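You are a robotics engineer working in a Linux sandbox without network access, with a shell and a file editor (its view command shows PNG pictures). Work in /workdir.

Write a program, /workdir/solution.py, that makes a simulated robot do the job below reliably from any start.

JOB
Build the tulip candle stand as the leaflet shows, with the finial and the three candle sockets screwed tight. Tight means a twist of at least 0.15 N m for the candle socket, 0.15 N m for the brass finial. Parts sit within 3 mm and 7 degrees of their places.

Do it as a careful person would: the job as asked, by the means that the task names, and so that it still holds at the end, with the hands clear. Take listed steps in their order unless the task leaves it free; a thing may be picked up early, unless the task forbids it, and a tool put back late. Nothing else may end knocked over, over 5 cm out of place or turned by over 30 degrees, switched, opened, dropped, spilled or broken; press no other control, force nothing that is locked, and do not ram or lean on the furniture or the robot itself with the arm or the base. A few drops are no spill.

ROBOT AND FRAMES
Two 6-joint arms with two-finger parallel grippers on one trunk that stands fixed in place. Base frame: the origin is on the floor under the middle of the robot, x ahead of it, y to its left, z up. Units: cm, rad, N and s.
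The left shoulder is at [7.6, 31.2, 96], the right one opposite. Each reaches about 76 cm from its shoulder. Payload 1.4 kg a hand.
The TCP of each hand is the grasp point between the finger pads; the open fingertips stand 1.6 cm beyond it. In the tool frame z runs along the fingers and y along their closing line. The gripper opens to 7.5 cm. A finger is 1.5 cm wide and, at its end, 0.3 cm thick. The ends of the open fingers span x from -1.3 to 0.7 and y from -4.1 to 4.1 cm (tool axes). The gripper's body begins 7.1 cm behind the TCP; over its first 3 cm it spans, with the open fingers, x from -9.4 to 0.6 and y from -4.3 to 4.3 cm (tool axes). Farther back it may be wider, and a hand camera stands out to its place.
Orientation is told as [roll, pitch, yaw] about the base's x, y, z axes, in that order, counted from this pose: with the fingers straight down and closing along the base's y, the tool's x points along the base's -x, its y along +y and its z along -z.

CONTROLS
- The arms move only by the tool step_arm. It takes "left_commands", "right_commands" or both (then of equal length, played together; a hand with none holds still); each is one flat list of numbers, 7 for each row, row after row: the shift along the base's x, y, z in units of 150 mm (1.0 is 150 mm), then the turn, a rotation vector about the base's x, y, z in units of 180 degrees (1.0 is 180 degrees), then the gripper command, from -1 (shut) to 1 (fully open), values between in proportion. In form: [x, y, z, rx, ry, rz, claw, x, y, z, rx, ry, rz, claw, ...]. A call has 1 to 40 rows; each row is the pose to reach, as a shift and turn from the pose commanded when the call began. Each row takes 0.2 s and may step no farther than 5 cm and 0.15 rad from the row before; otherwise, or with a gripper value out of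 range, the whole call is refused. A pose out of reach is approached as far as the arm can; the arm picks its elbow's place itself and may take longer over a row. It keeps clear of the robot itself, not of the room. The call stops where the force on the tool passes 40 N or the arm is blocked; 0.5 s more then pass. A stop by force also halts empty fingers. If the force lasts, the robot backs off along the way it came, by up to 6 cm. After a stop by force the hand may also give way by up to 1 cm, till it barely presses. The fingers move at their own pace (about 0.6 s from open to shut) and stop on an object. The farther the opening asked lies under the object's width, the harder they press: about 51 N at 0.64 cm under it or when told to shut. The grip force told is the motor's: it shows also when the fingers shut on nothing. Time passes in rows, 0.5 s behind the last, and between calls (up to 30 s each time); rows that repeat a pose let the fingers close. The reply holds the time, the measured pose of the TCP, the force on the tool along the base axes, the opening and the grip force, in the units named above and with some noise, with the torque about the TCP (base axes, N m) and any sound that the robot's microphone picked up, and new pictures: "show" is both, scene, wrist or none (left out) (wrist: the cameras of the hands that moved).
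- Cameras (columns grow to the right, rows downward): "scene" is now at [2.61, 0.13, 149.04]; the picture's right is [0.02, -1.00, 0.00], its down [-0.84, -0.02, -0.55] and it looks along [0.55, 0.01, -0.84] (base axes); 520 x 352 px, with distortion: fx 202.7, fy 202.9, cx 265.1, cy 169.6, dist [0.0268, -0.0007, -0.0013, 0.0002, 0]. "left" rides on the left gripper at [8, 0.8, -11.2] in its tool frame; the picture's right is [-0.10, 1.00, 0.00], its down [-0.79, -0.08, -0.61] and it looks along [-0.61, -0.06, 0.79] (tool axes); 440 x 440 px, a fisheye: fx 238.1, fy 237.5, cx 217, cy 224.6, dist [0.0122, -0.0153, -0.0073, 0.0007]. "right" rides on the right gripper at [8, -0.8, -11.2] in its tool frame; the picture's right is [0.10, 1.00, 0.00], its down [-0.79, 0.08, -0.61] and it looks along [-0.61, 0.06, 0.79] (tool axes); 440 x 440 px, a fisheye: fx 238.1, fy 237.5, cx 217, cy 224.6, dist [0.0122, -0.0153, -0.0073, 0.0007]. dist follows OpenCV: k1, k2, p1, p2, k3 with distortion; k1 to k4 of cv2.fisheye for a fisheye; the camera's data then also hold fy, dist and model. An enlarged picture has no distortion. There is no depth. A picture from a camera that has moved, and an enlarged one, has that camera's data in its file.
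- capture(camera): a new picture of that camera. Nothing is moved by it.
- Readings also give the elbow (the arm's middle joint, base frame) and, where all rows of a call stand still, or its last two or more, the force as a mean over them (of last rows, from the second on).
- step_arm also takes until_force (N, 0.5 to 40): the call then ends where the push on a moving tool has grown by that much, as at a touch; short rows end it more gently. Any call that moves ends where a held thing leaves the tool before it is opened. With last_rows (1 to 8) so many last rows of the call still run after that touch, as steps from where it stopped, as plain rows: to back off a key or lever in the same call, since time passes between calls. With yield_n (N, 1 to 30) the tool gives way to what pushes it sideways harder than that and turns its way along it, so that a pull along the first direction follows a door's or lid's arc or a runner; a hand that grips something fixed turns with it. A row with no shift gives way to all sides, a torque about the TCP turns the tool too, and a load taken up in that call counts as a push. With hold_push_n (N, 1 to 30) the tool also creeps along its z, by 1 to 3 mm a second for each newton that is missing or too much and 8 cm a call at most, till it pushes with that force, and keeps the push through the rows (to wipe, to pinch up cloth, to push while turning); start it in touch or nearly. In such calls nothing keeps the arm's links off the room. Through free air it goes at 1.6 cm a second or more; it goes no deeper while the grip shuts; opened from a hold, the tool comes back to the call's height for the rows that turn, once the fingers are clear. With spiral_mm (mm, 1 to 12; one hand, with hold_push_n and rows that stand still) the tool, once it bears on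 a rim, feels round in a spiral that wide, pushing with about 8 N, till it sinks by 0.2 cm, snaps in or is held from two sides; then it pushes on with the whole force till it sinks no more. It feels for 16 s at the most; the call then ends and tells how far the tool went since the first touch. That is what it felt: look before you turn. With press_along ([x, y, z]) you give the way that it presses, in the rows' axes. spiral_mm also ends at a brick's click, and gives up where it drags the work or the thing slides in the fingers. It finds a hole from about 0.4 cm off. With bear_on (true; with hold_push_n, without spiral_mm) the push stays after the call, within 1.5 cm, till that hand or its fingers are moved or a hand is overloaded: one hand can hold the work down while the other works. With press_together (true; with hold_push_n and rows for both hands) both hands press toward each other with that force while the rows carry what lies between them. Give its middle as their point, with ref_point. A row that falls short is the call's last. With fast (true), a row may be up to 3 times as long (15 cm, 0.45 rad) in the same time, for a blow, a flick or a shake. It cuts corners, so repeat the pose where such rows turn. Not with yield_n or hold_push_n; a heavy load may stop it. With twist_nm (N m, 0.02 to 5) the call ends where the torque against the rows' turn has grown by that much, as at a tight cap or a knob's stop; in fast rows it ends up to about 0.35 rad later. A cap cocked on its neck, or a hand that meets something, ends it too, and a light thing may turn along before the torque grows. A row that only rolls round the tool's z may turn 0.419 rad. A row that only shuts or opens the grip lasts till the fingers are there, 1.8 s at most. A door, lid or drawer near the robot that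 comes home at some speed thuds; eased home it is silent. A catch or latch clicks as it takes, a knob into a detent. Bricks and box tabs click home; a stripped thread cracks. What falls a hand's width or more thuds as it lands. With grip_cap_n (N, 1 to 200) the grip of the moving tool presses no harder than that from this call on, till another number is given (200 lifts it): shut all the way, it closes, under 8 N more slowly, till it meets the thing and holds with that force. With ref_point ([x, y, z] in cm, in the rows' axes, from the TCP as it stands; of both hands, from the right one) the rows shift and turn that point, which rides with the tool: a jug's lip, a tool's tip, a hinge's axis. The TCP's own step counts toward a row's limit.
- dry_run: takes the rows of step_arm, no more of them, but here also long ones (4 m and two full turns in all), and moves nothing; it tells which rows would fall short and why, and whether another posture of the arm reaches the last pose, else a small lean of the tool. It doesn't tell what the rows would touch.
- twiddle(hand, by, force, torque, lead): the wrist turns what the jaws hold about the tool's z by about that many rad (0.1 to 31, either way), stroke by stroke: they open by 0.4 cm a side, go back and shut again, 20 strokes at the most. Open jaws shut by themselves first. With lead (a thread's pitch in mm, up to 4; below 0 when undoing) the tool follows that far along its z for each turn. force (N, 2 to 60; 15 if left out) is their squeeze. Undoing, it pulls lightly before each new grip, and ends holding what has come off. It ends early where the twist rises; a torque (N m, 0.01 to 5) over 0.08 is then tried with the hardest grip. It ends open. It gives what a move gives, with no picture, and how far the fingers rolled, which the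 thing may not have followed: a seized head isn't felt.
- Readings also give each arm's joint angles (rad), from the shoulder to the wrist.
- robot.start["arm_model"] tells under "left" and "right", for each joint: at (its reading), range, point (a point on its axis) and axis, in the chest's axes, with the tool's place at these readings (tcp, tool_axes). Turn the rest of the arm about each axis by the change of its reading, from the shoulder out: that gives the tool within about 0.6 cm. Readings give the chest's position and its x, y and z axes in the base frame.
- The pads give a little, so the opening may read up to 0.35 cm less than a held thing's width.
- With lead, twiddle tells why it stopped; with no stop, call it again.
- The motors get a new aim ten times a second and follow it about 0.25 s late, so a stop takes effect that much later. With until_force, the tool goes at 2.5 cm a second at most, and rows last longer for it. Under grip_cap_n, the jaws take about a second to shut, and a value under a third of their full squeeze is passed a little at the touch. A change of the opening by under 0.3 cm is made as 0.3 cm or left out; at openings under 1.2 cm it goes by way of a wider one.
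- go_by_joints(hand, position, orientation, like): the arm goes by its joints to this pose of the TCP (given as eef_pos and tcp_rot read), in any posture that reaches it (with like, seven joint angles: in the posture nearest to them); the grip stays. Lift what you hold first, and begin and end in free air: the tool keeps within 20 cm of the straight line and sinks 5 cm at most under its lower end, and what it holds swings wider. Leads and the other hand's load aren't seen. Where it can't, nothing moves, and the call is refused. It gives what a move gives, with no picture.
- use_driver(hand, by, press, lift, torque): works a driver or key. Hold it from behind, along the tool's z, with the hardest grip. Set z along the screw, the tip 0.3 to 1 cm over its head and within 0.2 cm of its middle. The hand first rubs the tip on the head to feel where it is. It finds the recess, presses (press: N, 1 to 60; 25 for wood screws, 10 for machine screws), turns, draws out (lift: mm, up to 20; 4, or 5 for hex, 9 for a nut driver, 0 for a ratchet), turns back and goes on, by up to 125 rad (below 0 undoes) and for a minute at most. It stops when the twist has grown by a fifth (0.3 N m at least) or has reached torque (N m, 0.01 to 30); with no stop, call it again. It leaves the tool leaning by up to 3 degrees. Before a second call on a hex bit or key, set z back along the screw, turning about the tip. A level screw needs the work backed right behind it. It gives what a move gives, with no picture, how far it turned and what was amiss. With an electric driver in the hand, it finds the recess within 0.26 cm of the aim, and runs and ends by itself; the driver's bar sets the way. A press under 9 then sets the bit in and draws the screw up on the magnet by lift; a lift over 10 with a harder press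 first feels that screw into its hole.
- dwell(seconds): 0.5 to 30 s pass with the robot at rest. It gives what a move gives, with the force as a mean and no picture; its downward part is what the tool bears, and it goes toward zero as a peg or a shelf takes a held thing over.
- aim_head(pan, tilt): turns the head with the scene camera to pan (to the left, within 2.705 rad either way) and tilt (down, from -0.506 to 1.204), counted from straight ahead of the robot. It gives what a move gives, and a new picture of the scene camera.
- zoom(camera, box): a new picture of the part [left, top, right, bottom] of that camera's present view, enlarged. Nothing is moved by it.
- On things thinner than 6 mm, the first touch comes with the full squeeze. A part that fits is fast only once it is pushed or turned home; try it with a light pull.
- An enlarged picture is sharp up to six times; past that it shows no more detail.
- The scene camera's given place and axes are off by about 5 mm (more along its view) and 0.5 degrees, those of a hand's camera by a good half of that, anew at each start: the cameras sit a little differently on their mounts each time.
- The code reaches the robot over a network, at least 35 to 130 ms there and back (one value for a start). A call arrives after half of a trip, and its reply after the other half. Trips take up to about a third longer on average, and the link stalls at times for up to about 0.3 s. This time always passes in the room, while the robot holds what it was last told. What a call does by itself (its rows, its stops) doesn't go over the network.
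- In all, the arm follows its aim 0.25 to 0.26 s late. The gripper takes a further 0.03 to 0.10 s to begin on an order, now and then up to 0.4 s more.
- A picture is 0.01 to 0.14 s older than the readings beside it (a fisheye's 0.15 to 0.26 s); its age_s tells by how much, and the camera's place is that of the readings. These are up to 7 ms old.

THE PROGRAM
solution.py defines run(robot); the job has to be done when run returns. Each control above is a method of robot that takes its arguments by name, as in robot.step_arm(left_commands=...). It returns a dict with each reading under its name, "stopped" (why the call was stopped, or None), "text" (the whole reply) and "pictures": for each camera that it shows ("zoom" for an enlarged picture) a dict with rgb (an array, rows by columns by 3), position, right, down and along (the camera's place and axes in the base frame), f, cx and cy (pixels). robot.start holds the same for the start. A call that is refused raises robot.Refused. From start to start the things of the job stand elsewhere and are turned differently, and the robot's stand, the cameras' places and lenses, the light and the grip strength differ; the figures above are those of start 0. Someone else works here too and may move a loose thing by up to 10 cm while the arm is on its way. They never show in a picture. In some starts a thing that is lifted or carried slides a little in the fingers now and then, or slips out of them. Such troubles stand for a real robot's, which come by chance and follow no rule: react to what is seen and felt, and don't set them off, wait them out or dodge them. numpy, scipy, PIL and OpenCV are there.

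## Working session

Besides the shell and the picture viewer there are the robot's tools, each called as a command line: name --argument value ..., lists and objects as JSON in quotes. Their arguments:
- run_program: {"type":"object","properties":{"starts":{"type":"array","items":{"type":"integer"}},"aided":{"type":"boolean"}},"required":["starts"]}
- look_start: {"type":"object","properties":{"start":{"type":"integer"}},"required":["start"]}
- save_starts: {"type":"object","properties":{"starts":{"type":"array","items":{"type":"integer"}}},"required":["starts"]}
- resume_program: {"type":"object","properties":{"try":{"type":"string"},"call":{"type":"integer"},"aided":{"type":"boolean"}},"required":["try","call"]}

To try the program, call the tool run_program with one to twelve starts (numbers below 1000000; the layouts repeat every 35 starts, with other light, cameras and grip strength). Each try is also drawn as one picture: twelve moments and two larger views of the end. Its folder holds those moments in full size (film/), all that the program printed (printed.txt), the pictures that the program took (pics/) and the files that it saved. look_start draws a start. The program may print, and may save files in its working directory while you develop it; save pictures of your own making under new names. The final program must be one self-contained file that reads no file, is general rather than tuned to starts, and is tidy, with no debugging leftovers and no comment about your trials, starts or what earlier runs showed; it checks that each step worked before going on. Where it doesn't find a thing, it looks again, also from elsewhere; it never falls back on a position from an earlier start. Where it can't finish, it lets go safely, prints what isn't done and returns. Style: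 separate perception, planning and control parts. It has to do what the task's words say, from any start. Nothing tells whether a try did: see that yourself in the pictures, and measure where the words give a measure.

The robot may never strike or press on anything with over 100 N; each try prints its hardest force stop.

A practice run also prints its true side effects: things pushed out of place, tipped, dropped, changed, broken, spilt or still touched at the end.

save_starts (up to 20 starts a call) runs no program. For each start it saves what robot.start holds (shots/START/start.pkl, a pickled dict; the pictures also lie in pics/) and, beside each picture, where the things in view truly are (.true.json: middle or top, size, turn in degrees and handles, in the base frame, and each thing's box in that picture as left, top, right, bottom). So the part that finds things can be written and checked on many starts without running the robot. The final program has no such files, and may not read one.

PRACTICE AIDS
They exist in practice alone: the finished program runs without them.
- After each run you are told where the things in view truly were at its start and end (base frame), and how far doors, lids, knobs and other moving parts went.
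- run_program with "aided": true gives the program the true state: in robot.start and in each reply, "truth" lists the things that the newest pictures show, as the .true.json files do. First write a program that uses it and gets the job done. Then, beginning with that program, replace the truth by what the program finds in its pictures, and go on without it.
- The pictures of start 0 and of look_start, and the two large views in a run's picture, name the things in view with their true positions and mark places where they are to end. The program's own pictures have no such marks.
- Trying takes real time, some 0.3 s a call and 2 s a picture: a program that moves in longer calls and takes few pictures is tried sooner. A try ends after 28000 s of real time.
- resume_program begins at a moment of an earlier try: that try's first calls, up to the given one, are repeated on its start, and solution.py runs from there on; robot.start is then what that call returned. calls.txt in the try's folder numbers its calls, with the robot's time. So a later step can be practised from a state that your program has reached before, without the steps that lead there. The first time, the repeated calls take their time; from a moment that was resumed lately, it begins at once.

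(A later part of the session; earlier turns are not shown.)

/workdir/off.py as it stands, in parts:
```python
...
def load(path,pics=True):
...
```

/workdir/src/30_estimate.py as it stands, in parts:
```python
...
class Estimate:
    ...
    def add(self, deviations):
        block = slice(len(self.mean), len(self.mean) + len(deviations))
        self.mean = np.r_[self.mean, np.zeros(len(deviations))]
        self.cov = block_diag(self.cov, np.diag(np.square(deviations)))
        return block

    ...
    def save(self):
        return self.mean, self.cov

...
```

run_program --starts '[20,21,22,23,24,25,26,27,28,29,30,31]'

```text
start 20: the program ran to its end; ended at 2162 s after 993 calls; force stops 0; side effects: none; picture: runs/026_start20/film.png
truly, at the start (base frame, cm): candle stand foot middle [42.9, -2.2, 81.9], turned -108.0 degrees; wax pan middle [31.0, -30.2, 75.1], turned -91.0 degrees; short candle middle [32.7, 23.7, 77.7], turned -84.0 degrees; red tulip glass middle [30.9, -39.5, 79.1], turned -91.0 degrees; brass branch middle [49.0, 34.4, 77.0], turned -84.0 degrees; brass branch middle [40.4, 33.6, 77.0], turned -84.0 degrees; wax pan middle [39.6, -30.4, 75.1], turned -91.0 degrees; short candle middle [41.3, 24.6, 77.7], turned -84.0 degrees; red tulip glass middle [48.1, -39.8, 79.1], turned -91.0 degrees; red tulip glass middle [39.5, -39.6, 79.1], turned -91.0 degrees; wax pan middle [48.2, -30.5, 75.1], turned -91.0 degrees; short candle middle [49.8, 25.4, 77.7], turned -84.0 degrees; brass branch middle [31.8, 32.8, 77.0], turned -84.0 degrees; locking disc middle [44.9, 18.4, 75.1], turned -84.0 degrees; candle socket middle [31.1, -22.5, 75.9], turned -91.0 degrees; candle socket middle [39.7, -22.7, 75.9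], turned -91.0 degrees
truly, at the end (base frame, cm): candle stand foot middle [34.2, -4.4, 81.9], turned -109.0 degrees; wax pan middle [32.6, 3.9, 88.6], turned -18.0 degrees; short candle middle [42.0, -7.3, 92.7], turned 174.0 degrees; red tulip glass middle [32.8, 3.9, 92.8], turned -84.0 degrees; brass branch middle [33.2, 0.8, 86.9], turned 99.0 degrees; brass branch middle [30.0, -7.7, 86.9], turned -143.0 degrees; wax pan middle [42.0, -7.3, 88.6], turned -33.0 degrees; short candle middle [27.6, -9.5, 92.7], turned -164.0 degrees; red tulip glass middle [27.6, -9.5, 92.8], turned -41.0 degrees; red tulip glass middle [42.0, -7.2, 92.8], turned -39.0 degrees; wax pan middle [27.6, -9.6, 88.6], turned -24.0 degrees; short candle middle [32.7, 3.8, 92.7], turned -115.0 degrees; brass branch middle [39.0, -6.2, 86.9], turned -21.0 degrees; locking disc middle [34.1, -4.4, 88.1], turned -127.0 degrees; candle socket middle [27.5, -9.6, 89.6], turned -36.0 degrees; brass finial middle [34.1, -4.4, 90.8], turned -117.0 degrees
Trouble: the right arm fell short
The candle stand is built.

start 21: the program ran to its end; ended at 2254 s after 1058 calls; force stops 0; side effects: none; picture: runs/026_start21/film.png
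truly, at the start (base frame, cm): candle stand foot middle [46.7, -1.4, 81.9], turned -112.0 degrees; wax pan middle [37.7, -28.7, 75.1], turned -91.0 degrees; short candle middle [37.1, 25.4, 77.7], turned -89.0 degrees; red tulip glass middle [37.5, -38.0, 79.1], turned -91.0 degrees; brass branch middle [54.1, 34.8, 77.0], turned -89.0 degrees; brass branch middle [45.5, 34.6, 77.0], turned -89.0 degrees; wax pan middle [46.3, -28.8, 75.1], turned -91.0 degrees; short candle middle [45.7, 25.6, 77.7], turned -89.0 degrees; red tulip glass middle [54.7, -38.3, 79.1], turned -91.0 degrees; red tulip glass middle [46.1, -38.1, 79.1], turned -91.0 degrees; wax pan middle [54.9, -29.0, 75.1], turned -91.0 degrees; short candle middle [54.3, 25.7, 77.7], turned -89.0 degrees; brass branch middle [36.9, 34.4, 77.0], turned -89.0 degrees; locking disc middle [48.8, 19.1, 75.1], turned -89.0 degrees; candle socket middle [37.9, -21.0, 75.9], turned -91.0 degrees; candle socket middle [46.5, -21.1, 75.9], turned -91.0 degrees
truly, at the end (base frame, cm): candle stand foot middle [40.1, -3.3, 81.9], turned -113.0 degrees; wax pan middle [39.4, 5.0, 88.6], turned -12.0 degrees; short candle middle [47.7, -6.9, 92.7], turned 179.0 degrees; red tulip glass middle [39.4, 5.1, 92.8], turned -20.0 degrees; brass branch middle [39.6, 2.0, 86.9], turned 94.0 degrees; brass branch middle [35.8, -6.3, 86.9], turned -146.0 degrees; wax pan middle [47.6, -6.8, 88.6], turned -35.0 degrees; short candle middle [33.2, -8.1, 92.7], turned -139.0 degrees; red tulip glass middle [33.2, -8.0, 92.8], turned -41.0 degrees; red tulip glass middle [47.7, -6.7, 92.8], turned -50.0 degrees; wax pan middle [33.2, -8.0, 88.6], turned -23.0 degrees; short candle middle [39.4, 5.1, 92.7], turned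 -125.0 degrees; brass branch middle [44.8, -5.5, 86.9], turned -26.0 degrees; locking disc middle [40.0, -3.2, 88.1], turned -120.0 degrees; brass finial middle [40.1, -3.3, 90.8], turned -93.0 degrees; brass branch tray middle [48.6, 28.1, 75.2], turned -89.0 degrees
Trouble: the finial is not where it was
The candle stand is built.

start 22: the program ran to its end; ended at 2229 s after 1011 calls; force stops 0; side effects: none; picture: runs/026_start22/film.png
truly, at the start (base frame, cm): candle stand foot middle [45.0, -6.5, 81.9], turned -114.0 degrees; wax pan middle [31.9, -31.6, 75.1], turned -88.0 degrees; short candle middle [32.3, 26.5, 77.7], turned -93.0 degrees; red tulip glass middle [32.3, -40.9, 79.1], turned -88.0 degrees; brass branch middle [50.0, 34.6, 77.0], turned -93.0 degrees; brass branch middle [41.4, 35.0, 77.0], turned -93.0 degrees; wax pan middle [40.5, -31.3, 75.1], turned -88.0 degrees; short candle middle [40.9, 26.0, 77.7], turned -93.0 degrees; red tulip glass middle [49.5, -40.3, 79.1], turned -88.0 degrees; red tulip glass middle [40.9, -40.6, 79.1], turned -88.0 degrees; wax pan middle [49.1, -31.0, 75.1], turned -88.0 degrees; short candle middle [49.5, 25.5, 77.7], turned -93.0 degrees; brass branch middle [32.8, 35.5, 77.0], turned -93.0 degrees; locking disc middle [43.5, 19.3, 75.1], turned -93.0 degrees; candle socket middle [31.7, -23.9, 75.9], turned -88.0 degrees; candle socket middle [40.2, -23.6, 75.9], turned -88.0 degrees
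truly, at the end (base frame, cm): candle stand foot middle [34.6, -3.5, 81.9], turned -112.0 degrees; wax pan middle [33.9, 4.9, 88.6], turned -32.0 degrees; short candle middle [42.0, -6.9, 92.7], turned 155.0 degrees; red tulip glass middle [33.8, 4.9, 92.8], turned 25.0 degrees; brass branch middle [34.0, 1.8, 86.9], turned 94.0 degrees; brass branch middle [30.2, -6.4, 86.9], turned -146.0 degrees; wax pan middle [42.1, -7.0, 88.6], turned -31.0 degrees; short candle middle [27.6, -8.1, 92.7], turned -153.0 degrees; red tulip glass middle [27.6, -8.1, 92.8], turned -39.0 degrees; red tulip glass middle [42.2, -6.9, 92.8], turned -47.0 degrees; wax pan middle [27.6, -8.2, 88.6], turned -22.0 degrees; short candle middle [33.8, 4.9, 92.7], turned -132.0 degrees; brass branch middle [39.2, -5.6, 86.9], turned -26.0 degrees; locking disc middle [34.4, -3.4, 88.1], turned -127.0 degrees; candle socket middle [27.6, -8.2, 89.6], turned -35.0 degrees; brass finial middle [34.5, -3.4, 90.8], turned 178.0 degrees
Trouble: stopped in row 5 (left hand): the held thing left the tool; the commanded pose is now the measured one
The candle stand is built.

start 23: the program ran to its end; ended at 2183 s after 1022 calls; force stops 0; side effects: none; picture: runs/026_start23/film.png
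truly, at the start (base frame, cm): candle stand foot middle [42.4, 1.1, 81.9], turned -80.0 degrees; wax pan middle [32.7, -29.5, 75.1], turned -88.0 degrees; short candle middle [33.5, 25.1, 77.7], turned -79.0 degrees; red tulip glass middle [33.0, -38.8, 79.1], turned -88.0 degrees; brass branch middle [48.8, 37.1, 77.0], turned -79.0 degrees; brass branch middle [40.3, 35.5, 77.0], turned -79.0 degrees; wax pan middle [41.3, -29.2, 75.1], turned -88.0 degrees; short candle middle [42.0, 26.6, 77.7], turned -79.0 degrees; red tulip glass middle [50.2, -38.2, 79.1], turned -88.0 degrees; red tulip glass middle [41.6, -38.5, 79.1], turned -88.0 degrees; wax pan middle [49.9, -28.9, 75.1], turned -88.0 degrees; short candle middle [50.4, 28.2, 77.7], turned -79.0 degrees; brass branch middle [31.9, 33.9, 77.0], turned -79.0 degrees; locking disc middle [46.1, 20.8, 75.1], turned -79.0 degrees; candle socket middle [32.5, -21.8, 75.9], turned -88.0 degrees; candle socket middle [41.1, -21.5, 75.9], turned -88.0 degrees
truly, at the end (base frame, cm): candle stand foot middle [35.9, -1.3, 81.9], turned -108.0 degrees; wax pan middle [34.3, 7.0, 88.6], turned -9.0 degrees; short candle middle [43.6, -4.3, 92.7], turned -159.0 degrees; red tulip glass middle [34.3, 7.0, 92.8], turned -80.0 degrees; brass branch middle [34.9, 3.8, 86.9], turned 100.0 degrees; brass branch middle [31.8, -4.6, 86.9], turned -142.0 degrees; wax pan middle [43.7, -4.3, 88.6], turned -22.0 degrees; short candle middle [29.3, -6.5, 92.7], turned -128.0 degrees; red tulip glass middle [29.4, -6.5, 92.8], turned -32.0 degrees; red tulip glass middle [43.7, -4.2, 92.8], turned -42.0 degrees; wax pan middle [29.3, -6.6, 88.6], turned -22.0 degrees; short candle middle [34.3, 6.9, 92.7], turned -117.0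 degrees; brass branch middle [40.7, -3.1, 86.9], turned -22.0 degrees; locking disc middle [35.9, -1.3, 88.1], turned -109.0 degrees; candle socket middle [29.3, -6.6, 89.6], turned -37.0 degrees; brass finial middle [35.8, -1.3, 90.8], turned -127.0 degrees
Trouble: stopped in row 9 (right hand): the held thing left the tool; the commanded pose is now the measured one
The candle stand is built.

start 24: the program ran to its end; ended at 2309 s after 1097 calls; force stops 0; side effects: none; picture: runs/026_start24/film.png
truly, at the start (base frame, cm): candle stand foot middle [53.9, -0.5, 81.9], turned -77.0 degrees; wax pan middle [37.6, -26.4, 75.1], turned -85.0 degrees; short candle middle [37.1, 26.8, 77.7], turned -84.0 degrees; red tulip glass middle [38.3, -35.7, 79.1], turned -85.0 degrees; brass branch middle [53.3, 37.5, 77.0], turned -84.0 degrees; brass branch middle [44.8, 36.6, 77.0], turned -84.0 degrees; wax pan middle [46.2, -25.7, 75.1], turned -85.0 degrees; short candle middle [45.7, 27.6, 77.7], turned -84.0 degrees; red tulip glass middle [55.5, -34.3, 79.1], turned -85.0 degrees; red tulip glass middle [46.9, -35.0, 79.1], turned -85.0 degrees; wax pan middle [54.7, -25.1, 75.1], turned -85.0 degrees; short candle middle [54.2, 28.4, 77.7], turned -84.0 degrees; brass branch middle [36.2, 35.8, 77.0], turned -84.0 degrees; locking disc middle [49.3, 21.4, 75.1], turned -84.0 degrees; candle socket middle [37.0, -18.8, 75.9], turned -85.0 degrees; candle socket middle [45.6, -18.1, 75.9], turned -85.0 degrees
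truly, at the end (base frame, cm): candle stand foot middle [40.2, -3.2, 81.9], turned -113.0 degrees; wax pan middle [39.4, 5.1, 88.6], turned -24.0 degrees; short candle middle [47.7, -6.8, 92.7], turned -162.0 degrees; red tulip glass middle [39.3, 5.2, 92.8], turned -47.0 degrees; brass branch middle [39.6, 2.0, 86.9], turned 95.0 degrees; brass branch middle [35.8, -6.2, 86.9], turned -146.0 degrees; wax pan middle [47.7, -6.8, 88.6], turned 89.0 degrees; short candle middle [33.2, -7.9, 92.7], turned -135.0 degrees; red tulip glass middle [33.3, -7.8, 92.8], turned -38.0 degrees; red tulip glass middle [47.8, -6.8, 92.8], turned -46.0 degrees; wax pan middle [33.1, -8.0, 88.6], turned -15.0 degrees; short candle middle [39.3, 5.1, 92.7], turned -125.0 degrees; brass branch middle [44.9, -5.4, 86.9], turned -27.0 degrees; locking disc middle [40.1, -3.2, 88.1], turned -106.0 degrees; brass finial middle [40.1, -3.2, 90.8], turned -97.0 degrees; tulip glass tray middle [49.3, -27.0, 74.7], turned -85.0 degrees
The candle stand is built.

start 25: the program ran to its end; ended at 2144 s after 1029 calls; force stops 0; side effects: none; picture: runs/026_start25/film.png
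truly, at the start (base frame, cm): candle stand foot middle [50.0, 3.3, 81.9], turned -127.0 degrees; wax pan middle [38.2, -27.9, 75.1], turned -90.0 degrees; short candle middle [37.4, 31.8, 77.7], turned -92.0 degrees; red tulip glass middle [38.3, -37.2, 79.1], turned -90.0 degrees; brass branch middle [54.9, 40.2, 77.0], turned -92.0 degrees; brass branch middle [46.3, 40.5, 77.0], turned -92.0 degrees; wax pan middle [46.8, -27.8, 75.1], turned -90.0 degrees; short candle middle [46.0, 31.5, 77.7], turned -92.0 degrees; red tulip glass middle [55.5, -37.0, 79.1], turned -90.0 degrees; red tulip glass middle [46.9, -37.1, 79.1], turned -90.0 degrees; wax pan middle [55.4, -27.7, 75.1], turned -90.0 degrees; short candle middle [54.6, 31.2, 77.7], turned -92.0 degrees; brass branch middle [37.7, 40.8, 77.0], turned -92.0 degrees; locking disc middle [48.8, 24.9, 75.1], turned -92.0 degrees; candle socket middle [38.1, -20.2, 75.9], turned -90.0 degrees; candle socket middle [46.7, -20.1, 75.9], turned -90.0 degrees
truly, at the end (base frame, cm): candle stand foot middle [40.4, -4.0, 81.9], turned -113.0 degrees; wax pan middle [48.0, -7.5, 88.6], turned -64.0 degrees; short candle middle [47.9, -7.5, 92.7], turned 177.0 degrees; red tulip glass middle [39.9, 4.5, 92.8], turned -49.0 degrees; brass branch middle [40.0, 1.3, 86.9], turned 93.0 degrees; brass branch middle [36.0, -6.9, 86.9], turned -147.0 degrees; wax pan middle [39.8, 4.5, 88.6], turned -22.0 degrees; short candle middle [33.4, -8.6, 92.7], turned -141.0 degrees; red tulip glass middle [33.4, -8.6, 92.8], turned -44.0 degrees; red tulip glass middle [48.0, -7.5, 92.8], turned -46.0 degrees; wax pan middle [33.4, -8.6, 88.6], turned -22.0 degrees; short candle middle [39.8, 4.3, 92.7], turned -130.0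 degrees; brass branch middle [45.1, -6.2, 86.9], turned -26.0 degrees; locking disc middle [40.4, -3.9, 88.1], turned -124.0 degrees; brass finial middle [40.3, -4.0, 90.8], turned -140.0 degrees; brass branch tray middle [49.1, 33.9, 75.2], turned -92.0 degrees
The candle stand is built.

start 26: the program ran to its end; ended at 2318 s after 1092 calls; force stops 0; side effects: none; picture: runs/026_start26/film.png
truly, at the start (base frame, cm): candle stand foot middle [53.8, 3.5, 81.9], turned -110.0 degrees; wax pan middle [36.5, -27.1, 75.1], turned -91.0 degrees; short candle middle [36.2, 27.9, 77.7], turned -93.0 degrees; red tulip glass middle [36.4, -36.4, 79.1], turned -91.0 degrees; brass branch middle [53.8, 36.2, 77.0], turned -93.0 degrees; brass branch middle [45.2, 36.6, 77.0], turned -93.0 degrees; wax pan middle [45.1, -27.2, 75.1], turned -91.0 degrees; short candle middle [44.8, 27.5, 77.7], turned -93.0 degrees; red tulip glass middle [53.6, -36.6, 79.1], turned -91.0 degrees; red tulip glass middle [45.0, -36.5, 79.1], turned -91.0 degrees; wax pan middle [53.7, -27.3, 75.1], turned -91.0 degrees; short candle middle [53.4, 27.1, 77.7], turned -93.0 degrees; brass branch middle [36.6, 37.0, 77.0], turned -93.0 degrees; locking disc middle [47.5, 20.9, 75.1], turned -93.0 degrees; candle socket middle [36.5, -19.4, 75.9], turned -91.0 degrees; candle socket middle [45.1, -19.5, 75.9], turned -91.0 degrees
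truly, at the end (base frame, cm): candle stand foot middle [38.8, -1.6, 81.9], turned -111.0 degrees; wax pan middle [37.6, 6.7, 88.6], turned -27.0 degrees; short candle middle [46.4, -4.9, 92.7], turned 180.0 degrees; red tulip glass middle [37.6, 6.8, 92.8], turned -59.0 degrees; brass branch middle [37.9, 3.6, 86.9], turned 98.0 degrees; brass branch middle [34.5, -4.7, 86.9], turned -145.0 degrees; wax pan middle [46.3, -5.0, 88.6], turned -32.0 degrees; short candle middle [31.9, -6.4, 92.7], turned -142.0 degrees; red tulip glass middle [31.9, -6.4, 92.8], turned -42.0 degrees; red tulip glass middle [46.4, -4.9, 92.8], turned -50.0 degrees; wax pan middle [31.9, -6.4, 88.6], turned -23.0 degrees; short candle middle [37.5, 6.7, 92.7], turned -134.0 degrees; brass branch middle [43.5, -3.7, 86.9], turned -25.0 degrees; locking disc middle [38.7, -1.6, 88.1], turned -125.0 degrees; brass finial middle [38.7, -1.6, 90.8], turned -139.0 degrees; brass branch tray middle [47.9, 29.9, 75.2], turned -93.0 degrees
The candle stand is built.

start 27: the program ran to its end; ended at 2141 s after 1056 calls; force stops 0; side effects: none; picture: runs/026_start27/film.png
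truly, at the start (base frame, cm): candle stand foot middle [53.1, 1.7, 81.9], turned -119.0 degrees; wax pan middle [38.1, -28.1, 75.1], turned -90.0 degrees; short candle middle [37.4, 27.0, 77.7], turned -93.0 degrees; red tulip glass middle [38.0, -37.4, 79.1], turned -90.0 degrees; brass branch middle [55.1, 35.1, 77.0], turned -93.0 degrees; brass branch middle [46.5, 35.6, 77.0], turned -93.0 degrees; wax pan middle [46.7, -28.2, 75.1], turned -90.0 degrees; short candle middle [46.0, 26.6, 77.7], turned -93.0 degrees; red tulip glass middle [55.2, -37.6, 79.1], turned -90.0 degrees; red tulip glass middle [46.6, -37.5, 79.1], turned -90.0 degrees; wax pan middle [55.3, -28.3, 75.1], turned -90.0 degrees; short candle middle [54.6, 26.1, 77.7], turned -93.0 degrees; brass branch middle [37.9, 36.0, 77.0], turned -93.0 degrees; locking disc middle [48.7, 19.9, 75.1], turned -93.0 degrees; candle socket middle [38.1, -20.4, 75.9], turned -90.0 degrees; candle socket middle [46.7, -20.5, 75.9], turned -90.0 degrees
truly, at the end (base frame, cm): candle stand foot middle [40.6, -1.4, 81.9], turned -113.0 degrees; wax pan middle [39.9, 7.0, 88.6], turned -25.0 degrees; short candle middle [48.1, -5.0, 92.7], turned -94.0 degrees; red tulip glass middle [39.9, 7.1, 92.8], turned -51.0 degrees; brass branch middle [40.0, 3.9, 86.9], turned 94.0 degrees; brass branch middle [36.2, -4.4, 86.9], turned -145.0 degrees; wax pan middle [48.1, -5.0, 88.6], turned 2.0 degrees; short candle middle [33.6, -6.2, 92.7], turned -144.0 degrees; red tulip glass middle [33.6, -6.2, 92.8], turned -40.0 degrees; red tulip glass middle [48.1, -5.0, 92.8], turned -52.0 degrees; wax pan middle [33.6, -6.2, 88.6], turned -15.0 degrees; short candle middle [39.9, 7.0, 92.7], turned -124.0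 degrees; brass branch middle [45.2, -3.6, 86.9], turned -26.0 degrees; locking disc middle [40.5, -1.4, 88.1], turned -126.0 degrees; brass finial middle [40.5, -1.4, 90.8], turned -139.0 degrees; brass branch tray middle [49.2, 28.9, 75.2], turned -93.0 degrees
The candle stand is built.

start 28: the program ran to its end; ended at 2371 s after 1177 calls; force stops 0; side effects: none; picture: runs/026_start28/film.png
truly, at the start (base frame, cm): candle stand foot middle [52.2, -1.2, 81.9], turned -88.0 degrees; wax pan middle [37.0, -27.5, 75.1], turned -89.0 degrees; short candle middle [36.8, 30.8, 77.7], turned -91.0 degrees; red tulip glass middle [37.2, -36.8, 79.1], turned -89.0 degrees; brass branch middle [54.1, 39.6, 77.0], turned -91.0 degrees; brass branch middle [45.5, 39.7, 77.0], turned -91.0 degrees; wax pan middle [45.6, -27.3, 75.1], turned -89.0 degrees; short candle middle [45.4, 30.7, 77.7], turned -91.0 degrees; red tulip glass middle [54.4, -36.5, 79.1], turned -89.0 degrees; red tulip glass middle [45.8, -36.6, 79.1], turned -89.0 degrees; wax pan middle [54.2, -27.2, 75.1], turned -89.0 degrees; short candle middle [54.0, 30.6, 77.7], turned -91.0 degrees; brass branch middle [36.9, 39.8, 77.0], turned -91.0 degrees; locking disc middle [48.3, 24.2, 75.1], turned -91.0 degrees; candle socket middle [36.9, -19.8, 75.9], turned -89.0 degrees; candle socket middle [45.5, -19.6, 75.9], turned -89.0 degrees
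truly, at the end (base frame, cm): candle stand foot middle [39.6, -4.8, 81.9], turned -117.0 degrees; wax pan middle [39.6, 3.6, 88.6], turned -45.0 degrees; short candle middle [46.7, -9.0, 92.7], turned -79.0 degrees; red tulip glass middle [39.5, 3.7, 92.8], turned -40.0 degrees; brass branch middle [39.4, 0.5, 86.9], turned 89.0 degrees; brass branch middle [35.0, -7.4, 86.9], turned -151.0 degrees; wax pan middle [46.8, -9.0, 88.6], turned -38.0 degrees; short candle middle [32.3, -9.0, 92.7], turned -140.0 degrees; red tulip glass middle [32.3, -8.9, 92.8], turned -39.0 degrees; red tulip glass middle [46.7, -8.9, 92.8], turned -48.0 degrees; wax pan middle [32.3, -9.0, 88.6], turned -23.0 degrees; short candle middle [39.5, 3.6, 92.7], turned -133.0 degrees; brass branch middle [44.0, -7.3, 86.9], turned -31.0 degrees; locking disc middle [39.5, -4.7, 88.1], turned -124.0 degrees; brass finial middle [39.5, -4.8, 90.8], turned -176.0 degrees; brass branch tray middle [48.4, 33.1, 75.2], turned -91.0 degrees
The candle stand is built.

start 29: the program ran to its end; ended at 2474 s after 1167 calls; force stops 0; side effects: none; picture: runs/026_start29/film.png
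truly, at the start (base frame, cm): candle stand foot middle [53.7, 13.4, 81.9], turned -73.0 degrees; wax pan middle [41.8, -15.6, 75.1], turned -93.0 degrees; short candle middle [43.3, 38.6, 77.7], turned -85.0 degrees; red tulip glass middle [41.2, -24.9, 79.1], turned -93.0 degrees; brass branch middle [59.8, 49.0, 77.0], turned -85.0 degrees; brass branch middle [51.2, 48.3, 77.0], turned -85.0 degrees; wax pan middle [50.3, -16.1, 75.1], turned -93.0 degrees; short candle middle [51.9, 39.3, 77.7], turned -85.0 degrees; red tulip glass middle [58.4, -25.8, 79.1], turned -93.0 degrees; red tulip glass middle [49.8, -25.4, 79.1], turned -93.0 degrees; wax pan middle [58.9, -16.5, 75.1], turned -93.0 degrees; short candle middle [60.5, 39.9, 77.7], turned -85.0 degrees; brass branch middle [42.6, 47.6, 77.0], turned -85.0 degrees; locking disc middle [55.4, 33.0, 75.1], turned -85.0 degrees; candle socket middle [42.2, -7.9, 75.9], turned -93.0 degrees; candle socket middle [50.8, -8.4, 75.9], turned -93.0 degrees
truly, at the end (base frame, cm): candle stand foot middle [43.2, 6.1, 81.9], turned -100.0 degrees; wax pan middle [51.3, 4.3, 88.6], turned -43.0 degrees; short candle middle [51.3, 4.3, 92.7], turned -127.0 degrees; red tulip glass middle [51.3, 4.2, 92.8], turned -22.0 degrees; brass branch middle [41.5, 11.1, 86.9], turned 106.0 degrees; brass branch middle [39.5, 2.2, 86.9], turned -134.0 degrees; wax pan middle [40.6, 14.2, 88.6], turned 13.0 degrees; short candle middle [37.3, -0.1, 92.7], turned -157.0 degrees; red tulip glass middle [37.3, 0.0, 92.8], turned -54.0 degrees; red tulip glass middle [40.7, 14.2, 92.8], turned -52.0 degrees; wax pan middle [37.4, 0.0, 88.6], turned -9.0 degrees; short candle middle [40.6, 14.2, 92.7], turned -115.0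 degrees; brass branch middle [48.2, 5.0, 86.9], turned -13.0 degrees; locking disc middle [43.1, 6.0, 88.1], turned -56.0 degrees; brass finial middle [43.1, 6.1, 90.8], turned -149.0 degrees; brass branch tray middle [54.7, 42.0, 75.2], turned -85.0 degrees
Trouble: stopped in row 11 (left hand): the held thing left the tool; the commanded pose is now the measured one
Trouble: the glass is not where it was
Trouble: stopped in row 4 (right hand): the held thing left the tool; the commanded pose is now the measured one
The candle stand is built.

start 30: the program ran to its end; ended at 2378 s after 1172 calls; force stops 0; side effects: none; picture: runs/026_start30/film.png
truly, at the start (base frame, cm): candle stand foot middle [59.8, -2.3, 81.9], turned -118.0 degrees; wax pan middle [41.5, -31.5, 75.1], turned -88.0 degrees; short candle middle [41.0, 24.4, 77.7], turned -88.0 degrees; red tulip glass middle [41.8, -40.8, 79.1], turned -88.0 degrees; brass branch middle [57.9, 33.9, 77.0], turned -88.0 degrees; brass branch middle [49.3, 33.7, 77.0], turned -88.0 degrees; wax pan middle [50.1, -31.2, 75.1], turned -88.0 degrees; short candle middle [49.6, 24.6, 77.7], turned -88.0 degrees; red tulip glass middle [59.0, -40.2, 79.1], turned -88.0 degrees; red tulip glass middle [50.4, -40.5, 79.1], turned -88.0 degrees; wax pan middle [58.7, -30.9, 75.1], turned -88.0 degrees; short candle middle [58.2, 24.9, 77.7], turned -88.0 degrees; brass branch middle [40.7, 33.4, 77.0], turned -88.0 degrees; locking disc middle [52.8, 18.2, 75.1], turned -88.0 degrees; candle socket middle [41.2, -23.8, 75.9], turned -88.0 degrees; candle socket middle [49.8, -23.5, 75.9], turned -88.0 degrees
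truly, at the end (base frame, cm): candle stand foot middle [43.8, -3.1, 81.9], turned -120.0 degrees; wax pan middle [44.0, 5.2, 88.6], turned -36.0 degrees; short candle middle [50.8, -7.5, 92.7], turned -160.0 degrees; red tulip glass middle [44.0, 5.4, 92.8], turned -25.0 degrees; brass branch middle [43.8, 2.2, 86.9], turned 88.0 degrees; brass branch middle [39.1, -5.5, 86.9], turned -153.0 degrees; wax pan middle [50.8, -7.5, 88.6], turned -24.0 degrees; short candle middle [36.4, -7.0, 92.7], turned -129.0 degrees; red tulip glass middle [50.8, -7.6, 92.8], turned -46.0 degrees; red tulip glass middle [36.3, -7.0, 92.8], turned 3.0 degrees; wax pan middle [36.3, -6.9, 88.6], turned -20.0 degrees; short candle middle [43.9, 5.3, 92.7], turned -108.0 degrees; brass branch middle [48.2, -5.8, 86.9], turned -33.0 degrees; locking disc middle [43.7, -3.0, 88.1], turned -75.0 degrees; brass finial middle [43.7, -3.1, 90.8], turned -105.0 degrees; tulip glass tray middle [53.2, -32.6, 74.7], turned -88.0 degrees
Trouble: the glass is not where it was
Trouble: no arm can take a glass to its place
The candle stand is built.

start 31: the program ran to its end; ended at 2247 s after 1105 calls; force stops 0; side effects: none; picture: runs/026_start31/film.png
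truly, at the start (base frame, cm): candle stand foot middle [46.4, -2.2, 81.9], turned -119.0 degrees; wax pan middle [35.7, -28.4, 75.1], turned -90.0 degrees; short candle middle [37.9, 26.5, 77.7], turned -89.0 degrees; red tulip glass middle [35.6, -37.7, 79.1], turned -90.0 degrees; brass branch middle [55.0, 35.7, 77.0], turned -89.0 degrees; brass branch middle [46.4, 35.6, 77.0], turned -89.0 degrees; wax pan middle [44.3, -28.5, 75.1], turned -90.0 degrees; short candle middle [46.5, 26.6, 77.7], turned -89.0 degrees; red tulip glass middle [52.8, -37.9, 79.1], turned -90.0 degrees; red tulip glass middle [44.2, -37.8, 79.1], turned -90.0 degrees; wax pan middle [52.9, -28.6, 75.1], turned -90.0 degrees; short candle middle [55.1, 26.7, 77.7], turned -89.0 degrees; brass branch middle [37.8, 35.5, 77.0], turned -89.0 degrees; locking disc middle [49.6, 20.1, 75.1], turned -89.0 degrees; candle socket middle [35.7, -20.7, 75.9], turned -90.0 degrees; candle socket middle [44.3, -20.8, 75.9], turned -90.0 degrees
truly, at the end (base frame, cm): candle stand foot middle [39.2, -4.0, 81.9], turned -113.0 degrees; wax pan middle [38.3, 4.5, 88.6], turned -12.0 degrees; short candle middle [46.6, -7.6, 92.7], turned -168.0 degrees; red tulip glass middle [38.4, 4.4, 92.8], turned 9.0 degrees; brass branch middle [38.6, 1.2, 86.9], turned 94.0 degrees; brass branch middle [34.8, -7.0, 86.9], turned -147.0 degrees; wax pan middle [46.6, -7.6, 88.6], turned -37.0 degrees; short candle middle [32.2, -8.7, 92.7], turned -139.0 degrees; red tulip glass middle [32.2, -8.8, 92.8], turned -41.0 degrees; red tulip glass middle [46.7, -7.6, 92.8], turned -51.0 degrees; wax pan middle [32.2, -8.7, 88.6], turned -23.0 degrees; short candle middle [38.4, 4.4, 92.7], turned -119.0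 degrees; brass branch middle [43.8, -6.2, 86.9], turned -26.0 degrees; locking disc middle [39.1, -3.9, 88.1], turned -100.0 degrees; brass finial middle [39.1, -4.0, 90.8], turned -111.0 degrees; tulip glass tray middle [47.3, -30.0, 74.7], turned -90.0 degrees
The candle stand is built.
```

```bash
cd /workdir && md5sum solution.py old/solution_026.py && ls runs/026_start20 && ls runs/026_start20/pics | wc -l && head -30 runs/026_start20/calls.txt | cut -c1-260 && df -h /workdir | tail -1
```

```text
bfef3d1316555d4688d6c7420930d018  solution.py
bfef3d1316555d4688d6c7420930d018  old/solution_026.py
calls.txt
film
film.png
pics
printed.txt
solution.py
624
1 1.1 s go_by_joints
2 2.7 s go_by_joints
3 3.9 s aim_head
4 4.0 s zoom
5 4.0 s zoom
6 4.1 s zoom
7 14.1 s step_arm
8 14.2 s capture
9 18.6 s step_arm
10 18.6 s capture
11 19.0 s zoom
12 23.1 s step_arm
13 23.2 s zoom
14 28.1 s step_arm
15 31.0 s step_arm
16 31.1 s capture
17 35.5 s step_arm
18 35.6 s capture
19 35.9 s zoom
20 40.0 s step_arm
21 40.1 s zoom
22 44.8 s step_arm
23 49.3 s step_arm
24 50.3 s step_arm
25 50.4 s zoom
26 54.0 s step_arm
27 54.1 s zoom
28 55.9 s step_arm
29 57.3 s step_arm
30 61.7 s step_arm
/dev/vda        252G   15G   68G  18% /
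```

View /workdir/runs/026_start29/film.png

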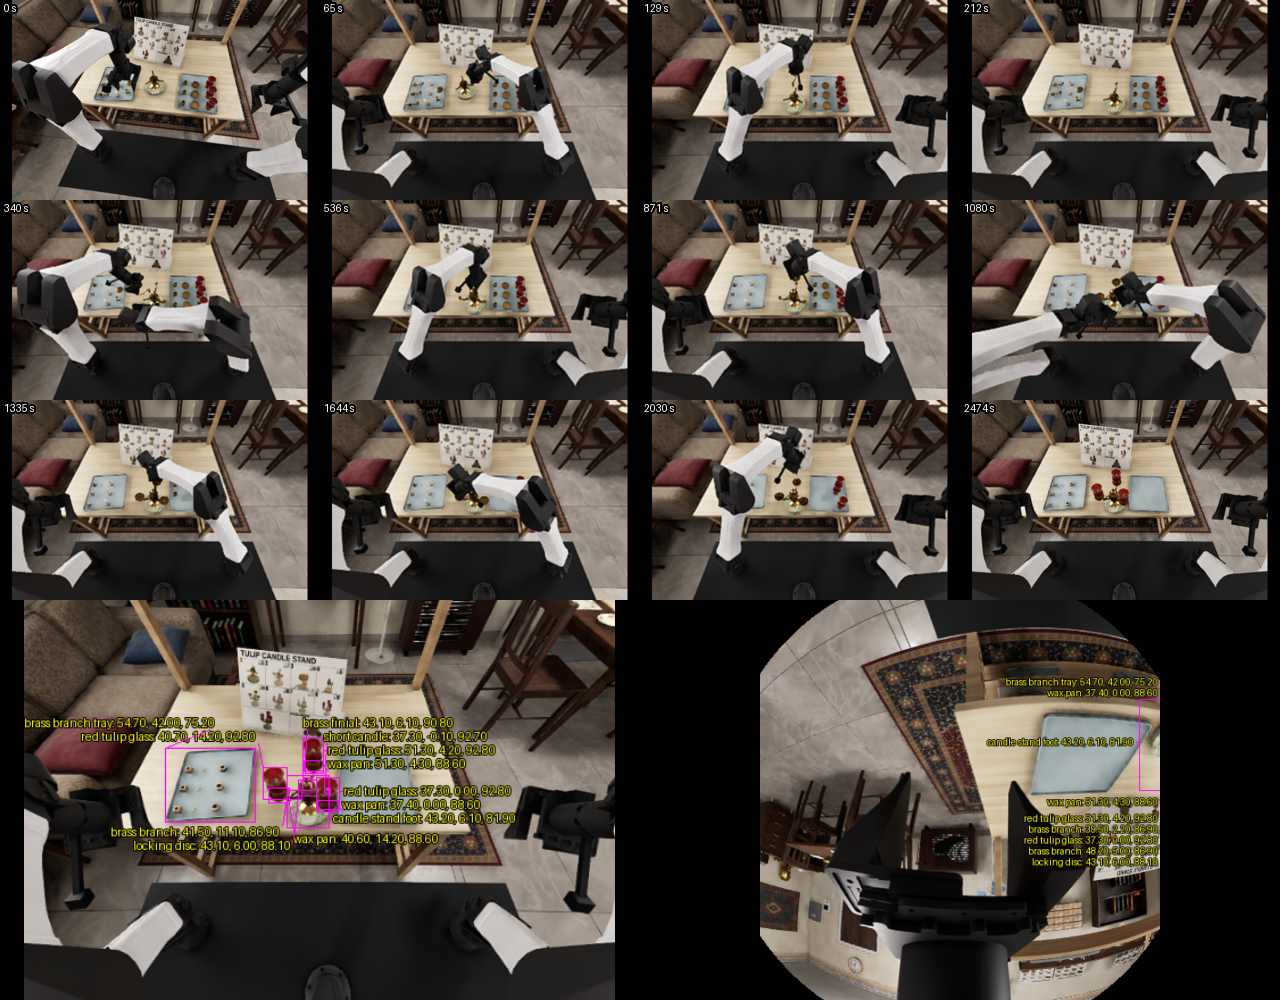

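```bash
cd /workdir && python - <<'EOF'
import glob
from PIL import Image, ImageDraw
W,H=400,270
out=Image.new('RGB',(4*W,3*H))
for k,s in enumerate(range(20,32)):
    fs=sorted(glob.glob('runs/026_start%d/pics/*.png'%s))
    im=Image.open(fs[-1]).convert('RGB').resize((W,H)); ImageDraw.Draw(im).text((4,4),'%d %s'%(s,fs[-1].split('/')[-1]),fill=(255,255,0))
    out.paste(im,(k%4*W,k//4*H))
out.save('v/end026.png')
EOF
ls runs/026_start20/pics | tail -4; cat runs/026_start20/pics/$(ls runs/026_start20/pics | grep json | tail -1) | head -c 600
```

```text
996_zoom.json
996_zoom.png
997_zoom.json
997_zoom.png
{"position": [49.34, 19.12, 96.56], "right": [0.9351, -0.3491, 0.0616], "down": [-0.1073, -0.1133, 0.9877], "along": [-0.3378, -0.9302, -0.1434], "f": 1083.9, "cx": 135.9, "cy": 225.1, "age_s": 0.227}
```

View /workdir/v/end026.png

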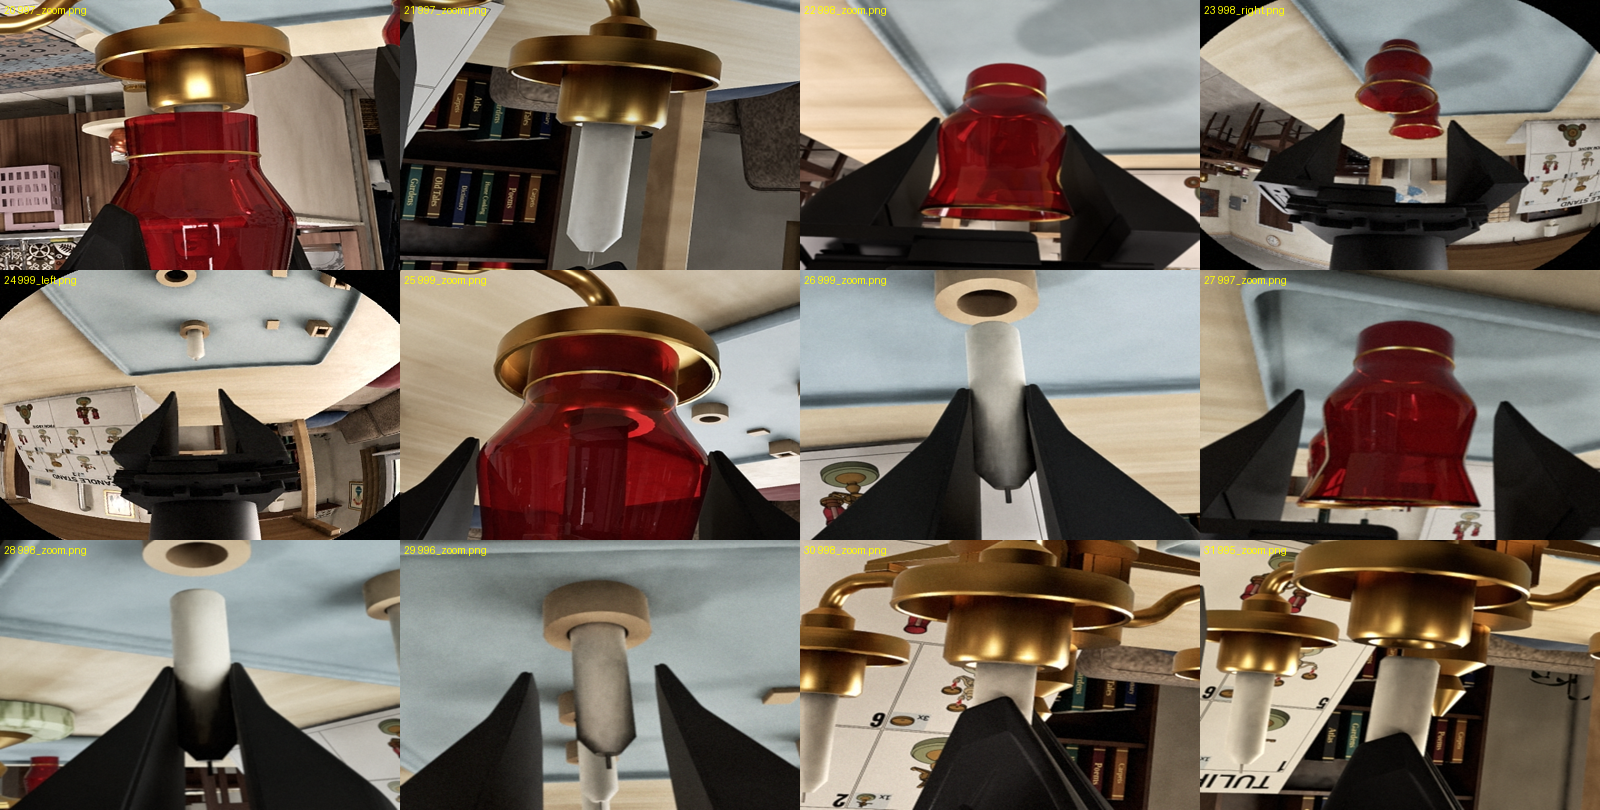

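```bash
cd /workdir && python - <<'EOF'
import glob,os
from PIL import Image, ImageDraw
W,H=400,270
out=Image.new('RGB',(4*W,3*H))
for k,s in enumerate(range(20,32)):
    fs=sorted(glob.glob('runs/026_start%d/pics/*.png'%s),key=lambda f:int(os.path.basename(f).split('_')[0]))
    im=Image.open(fs[-1]).convert('RGB').resize((W,H)); ImageDraw.Draw(im).text((4,4),'%d %s'%(s,fs[-1].split('/')[-1]),fill=(255,255,0))
    out.paste(im,(k%4*W,k//4*H))
out.save('v/end026.png')
EOF
```

```text
(no output)
```

View /workdir/v/end026.png

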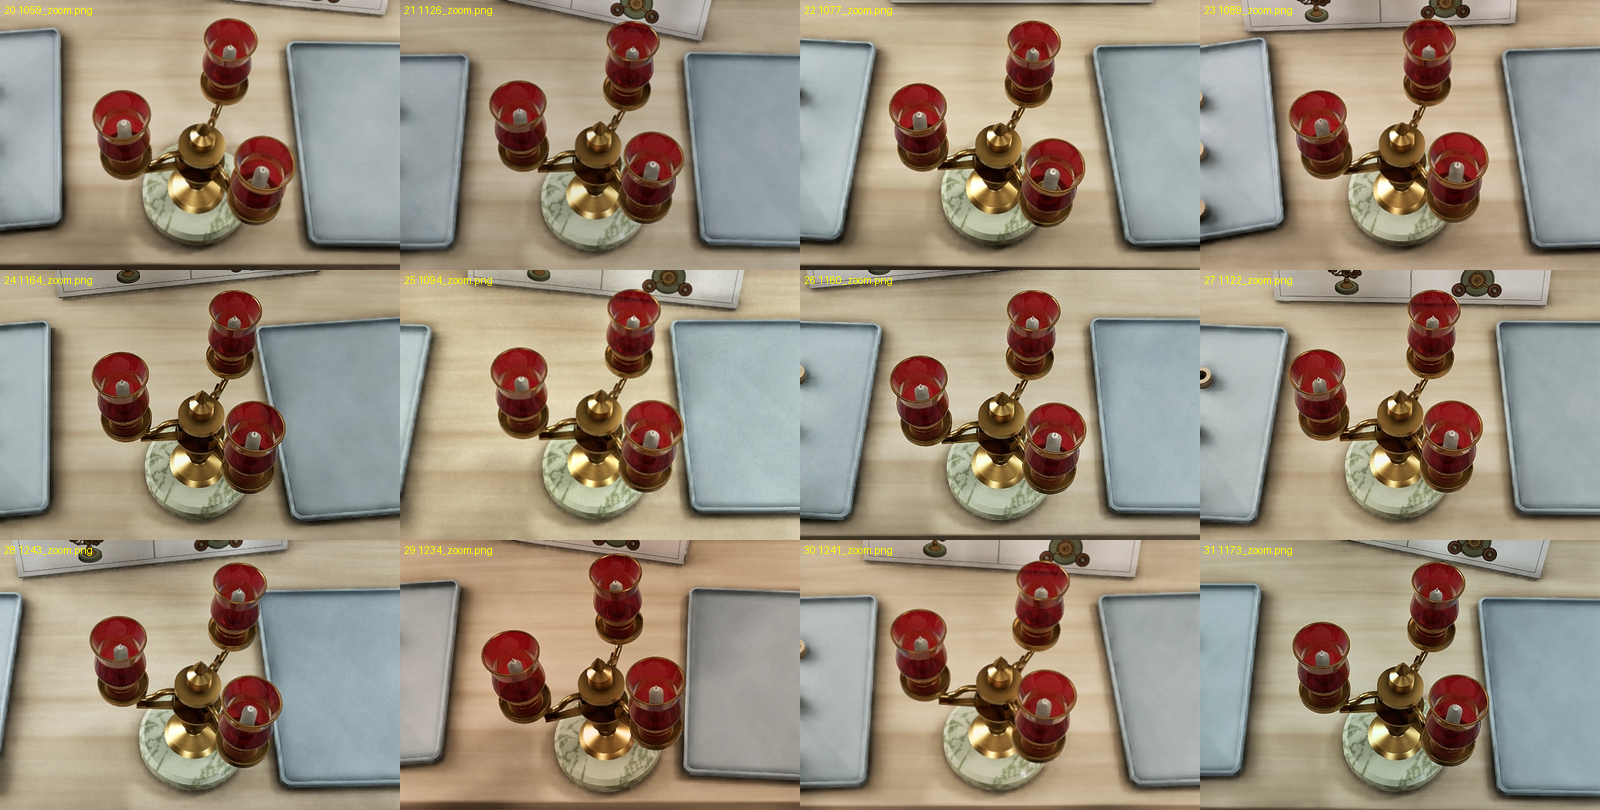

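```bash
cd /workdir && cat > a42.py <<'EOF'
"branch yaw and cup offsets against the foot over time, from the truth of aided runs"
import sys,off,numpy as np
for run in sys.argv[1:]:
    R=off.load('runs/%s/rec.pkl'%run,False); last=None
    marks={int(l.split()[-1]):l.split()[2] for l in open('runs/%s/log.txt'%run) if l.startswith('== checkpoint')}
    step=''; shown=set(); print(run)
    for i,(n,kw,r) in enumerate(R):
        step=marks.get(i,step); T=r.get('truth') or []
        foot=[t for t in T if 'foot' in t['name']]; br=[t for t in T if t['name']=='brass branch' and t['centre'][2]>86 and t['centre'][2]<87.2]
        if foot and br and step not in shown and n=='zoom' and kw['camera']=='scene':
            shown.add(step)
            print('  ',i,step,'foot',foot[0]['centre'],foot[0].get('yaw'),'branches',[round((t['yaw']-foot[0]['yaw']-90+60)%120-60,1) for t in br])
    print(foot[0] if foot else '',br[0] if br else '')
EOF
ls runs | grep -E "^02[1-3]" | tr '\n' ' '; for r in runs/021_start* runs/023_start*; do echo -n "$r:"; tail -2 $r/printed.txt | head -1 | cut -c1-40; done
```

```text
021_start36 021_start37 021_start40 021_start42 021_start43 021_start45 021_start46 021_start49 021_start51 021_start52 021_start53 021_start54 022_start0 022_start2 022_start3 023_start70 023_start71 023_start72 023_start75 023_start77 023_start80 023_start81 023_start84 023_start86 023_start87 023_start88 023_start89 runs/021_start36:Not done: 1 x wax pan, 3 x candle socket
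runs/021_start37:Not done: 1 x candle, 3 x glass
runs/021_start40:The candle stand is built.
runs/021_start42:Not done: 1 x locking disc, 1 x finial, 
runs/021_start43:Not done: 3 x branch, 1 x locking disc, 
runs/021_start45:Not done: 1 x finial, 3 x wax pan, 3 x c
runs/021_start46:Not done: 1 x candle socket, 3 x candle,
runs/021_start49:The candle stand is built.
runs/021_start51:The candle stand is built.
runs/021_start52:Not done: 3 x branch, 1 x locking disc, 
runs/021_start53:Not done: 1 x candle socket, 3 x candle,
runs/021_start54:Not done: 3 x branch, 1 x locking disc, 
runs/023_start70:The candle stand is built.
runs/023_start71:The candle stand is built.
runs/023_start72:The candle stand is built.
runs/023_start75:The candle stand is built.
runs/023_start77:Not done: 1 x wax pan, 3 x candle socket
runs/023_start80:The candle stand is built.
runs/023_start81:The candle stand is built.
runs/023_start84:The candle stand is built.
runs/023_start86:The candle stand is built.
runs/023_start87:The candle stand is built.
runs/023_start88:The candle stand is built.
runs/023_start89:The candle stand is built.
```

```bash
cd /workdir && python a42.py 021_start40 021_start49 021_start51 2>&1 | cut -c1-330
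```

```text
021_start40
Traceback (most recent call last):
  File "/workdir/a42.py", line 13, in <module>
    print(foot[0] if foot else '',br[0] if br else '')
                     ^^^^
NameError: name 'foot' is not defined. Did you mean: 'float'?
```

```bash
cd /workdir && ls -la runs/021_start40 | grep -v jpg | head -20; for r in runs/*; do f=$(ls $r/rec.pkl 2>/dev/null); [ -n "$f" ] && echo -n "$(basename $r):$(grep -c -a truth $f) "; done
```

```text
total 18196
drwxr-xr-x   2 agent agent    4096 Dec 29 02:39 .
drwxr-xr-x 127 agent agent    4096 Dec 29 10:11 ..
-rw-r--r--   1 agent agent   22414 Jan  1  1970 calls.txt
-rw-r--r--   1 agent agent 1587808 Jan  1  1970 film.png
-rw-r--r--   1 agent agent   49725 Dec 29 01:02 log.txt
-rw-r--r--   1 agent agent     278 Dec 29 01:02 printed.txt
-rw-r--r--   1 agent agent  134217 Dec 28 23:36 solution.py
008_start0:33 008_start5:33 009_start2:59 010_start2:94 010_start7:112 011_start0:159 011_start2:182 012_start0:64 012_start2:71 013_start2:40 014_start0:12 014_start1:12 014_start2:12 014_start3:12 014_start4:12 014_start5:12 014_start6:12 014_start7:12 014_start8:12 014_start9:12 015_start7:220 015_start8:355 016_start0:363 017_start1:338 017_start10:296 017_start5:339 019_start10:147 019_start13:355 019_start14:320 019_start5:310 020_start10:400 020_start14:358 020_start15:294 020_start5:306 021_start42:326 023_start70:230 023_start71:255 023_start72:258 023_start75:206 023_start77:208 023_start80:261 023_start81:224 023_start84:208 023_start86:233 023_start87:233 023_start88:237 023_start89:221 024_start107:220 024_start108:218 024_start111:216 024_start112:194 024_start113:214 024_start114:221 024_start115:231 024_start117:222 024_start118:207 024_start120:223 024_start121:215 024_start122:208 025_start112:0 025_start113:0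 025_start140:0 025_start141:0 025_start144:0 025_start145:0 025_start147:0 025_start148:0 025_start151:0 025_start154:0 025_start158:0 025_start159:0 
```

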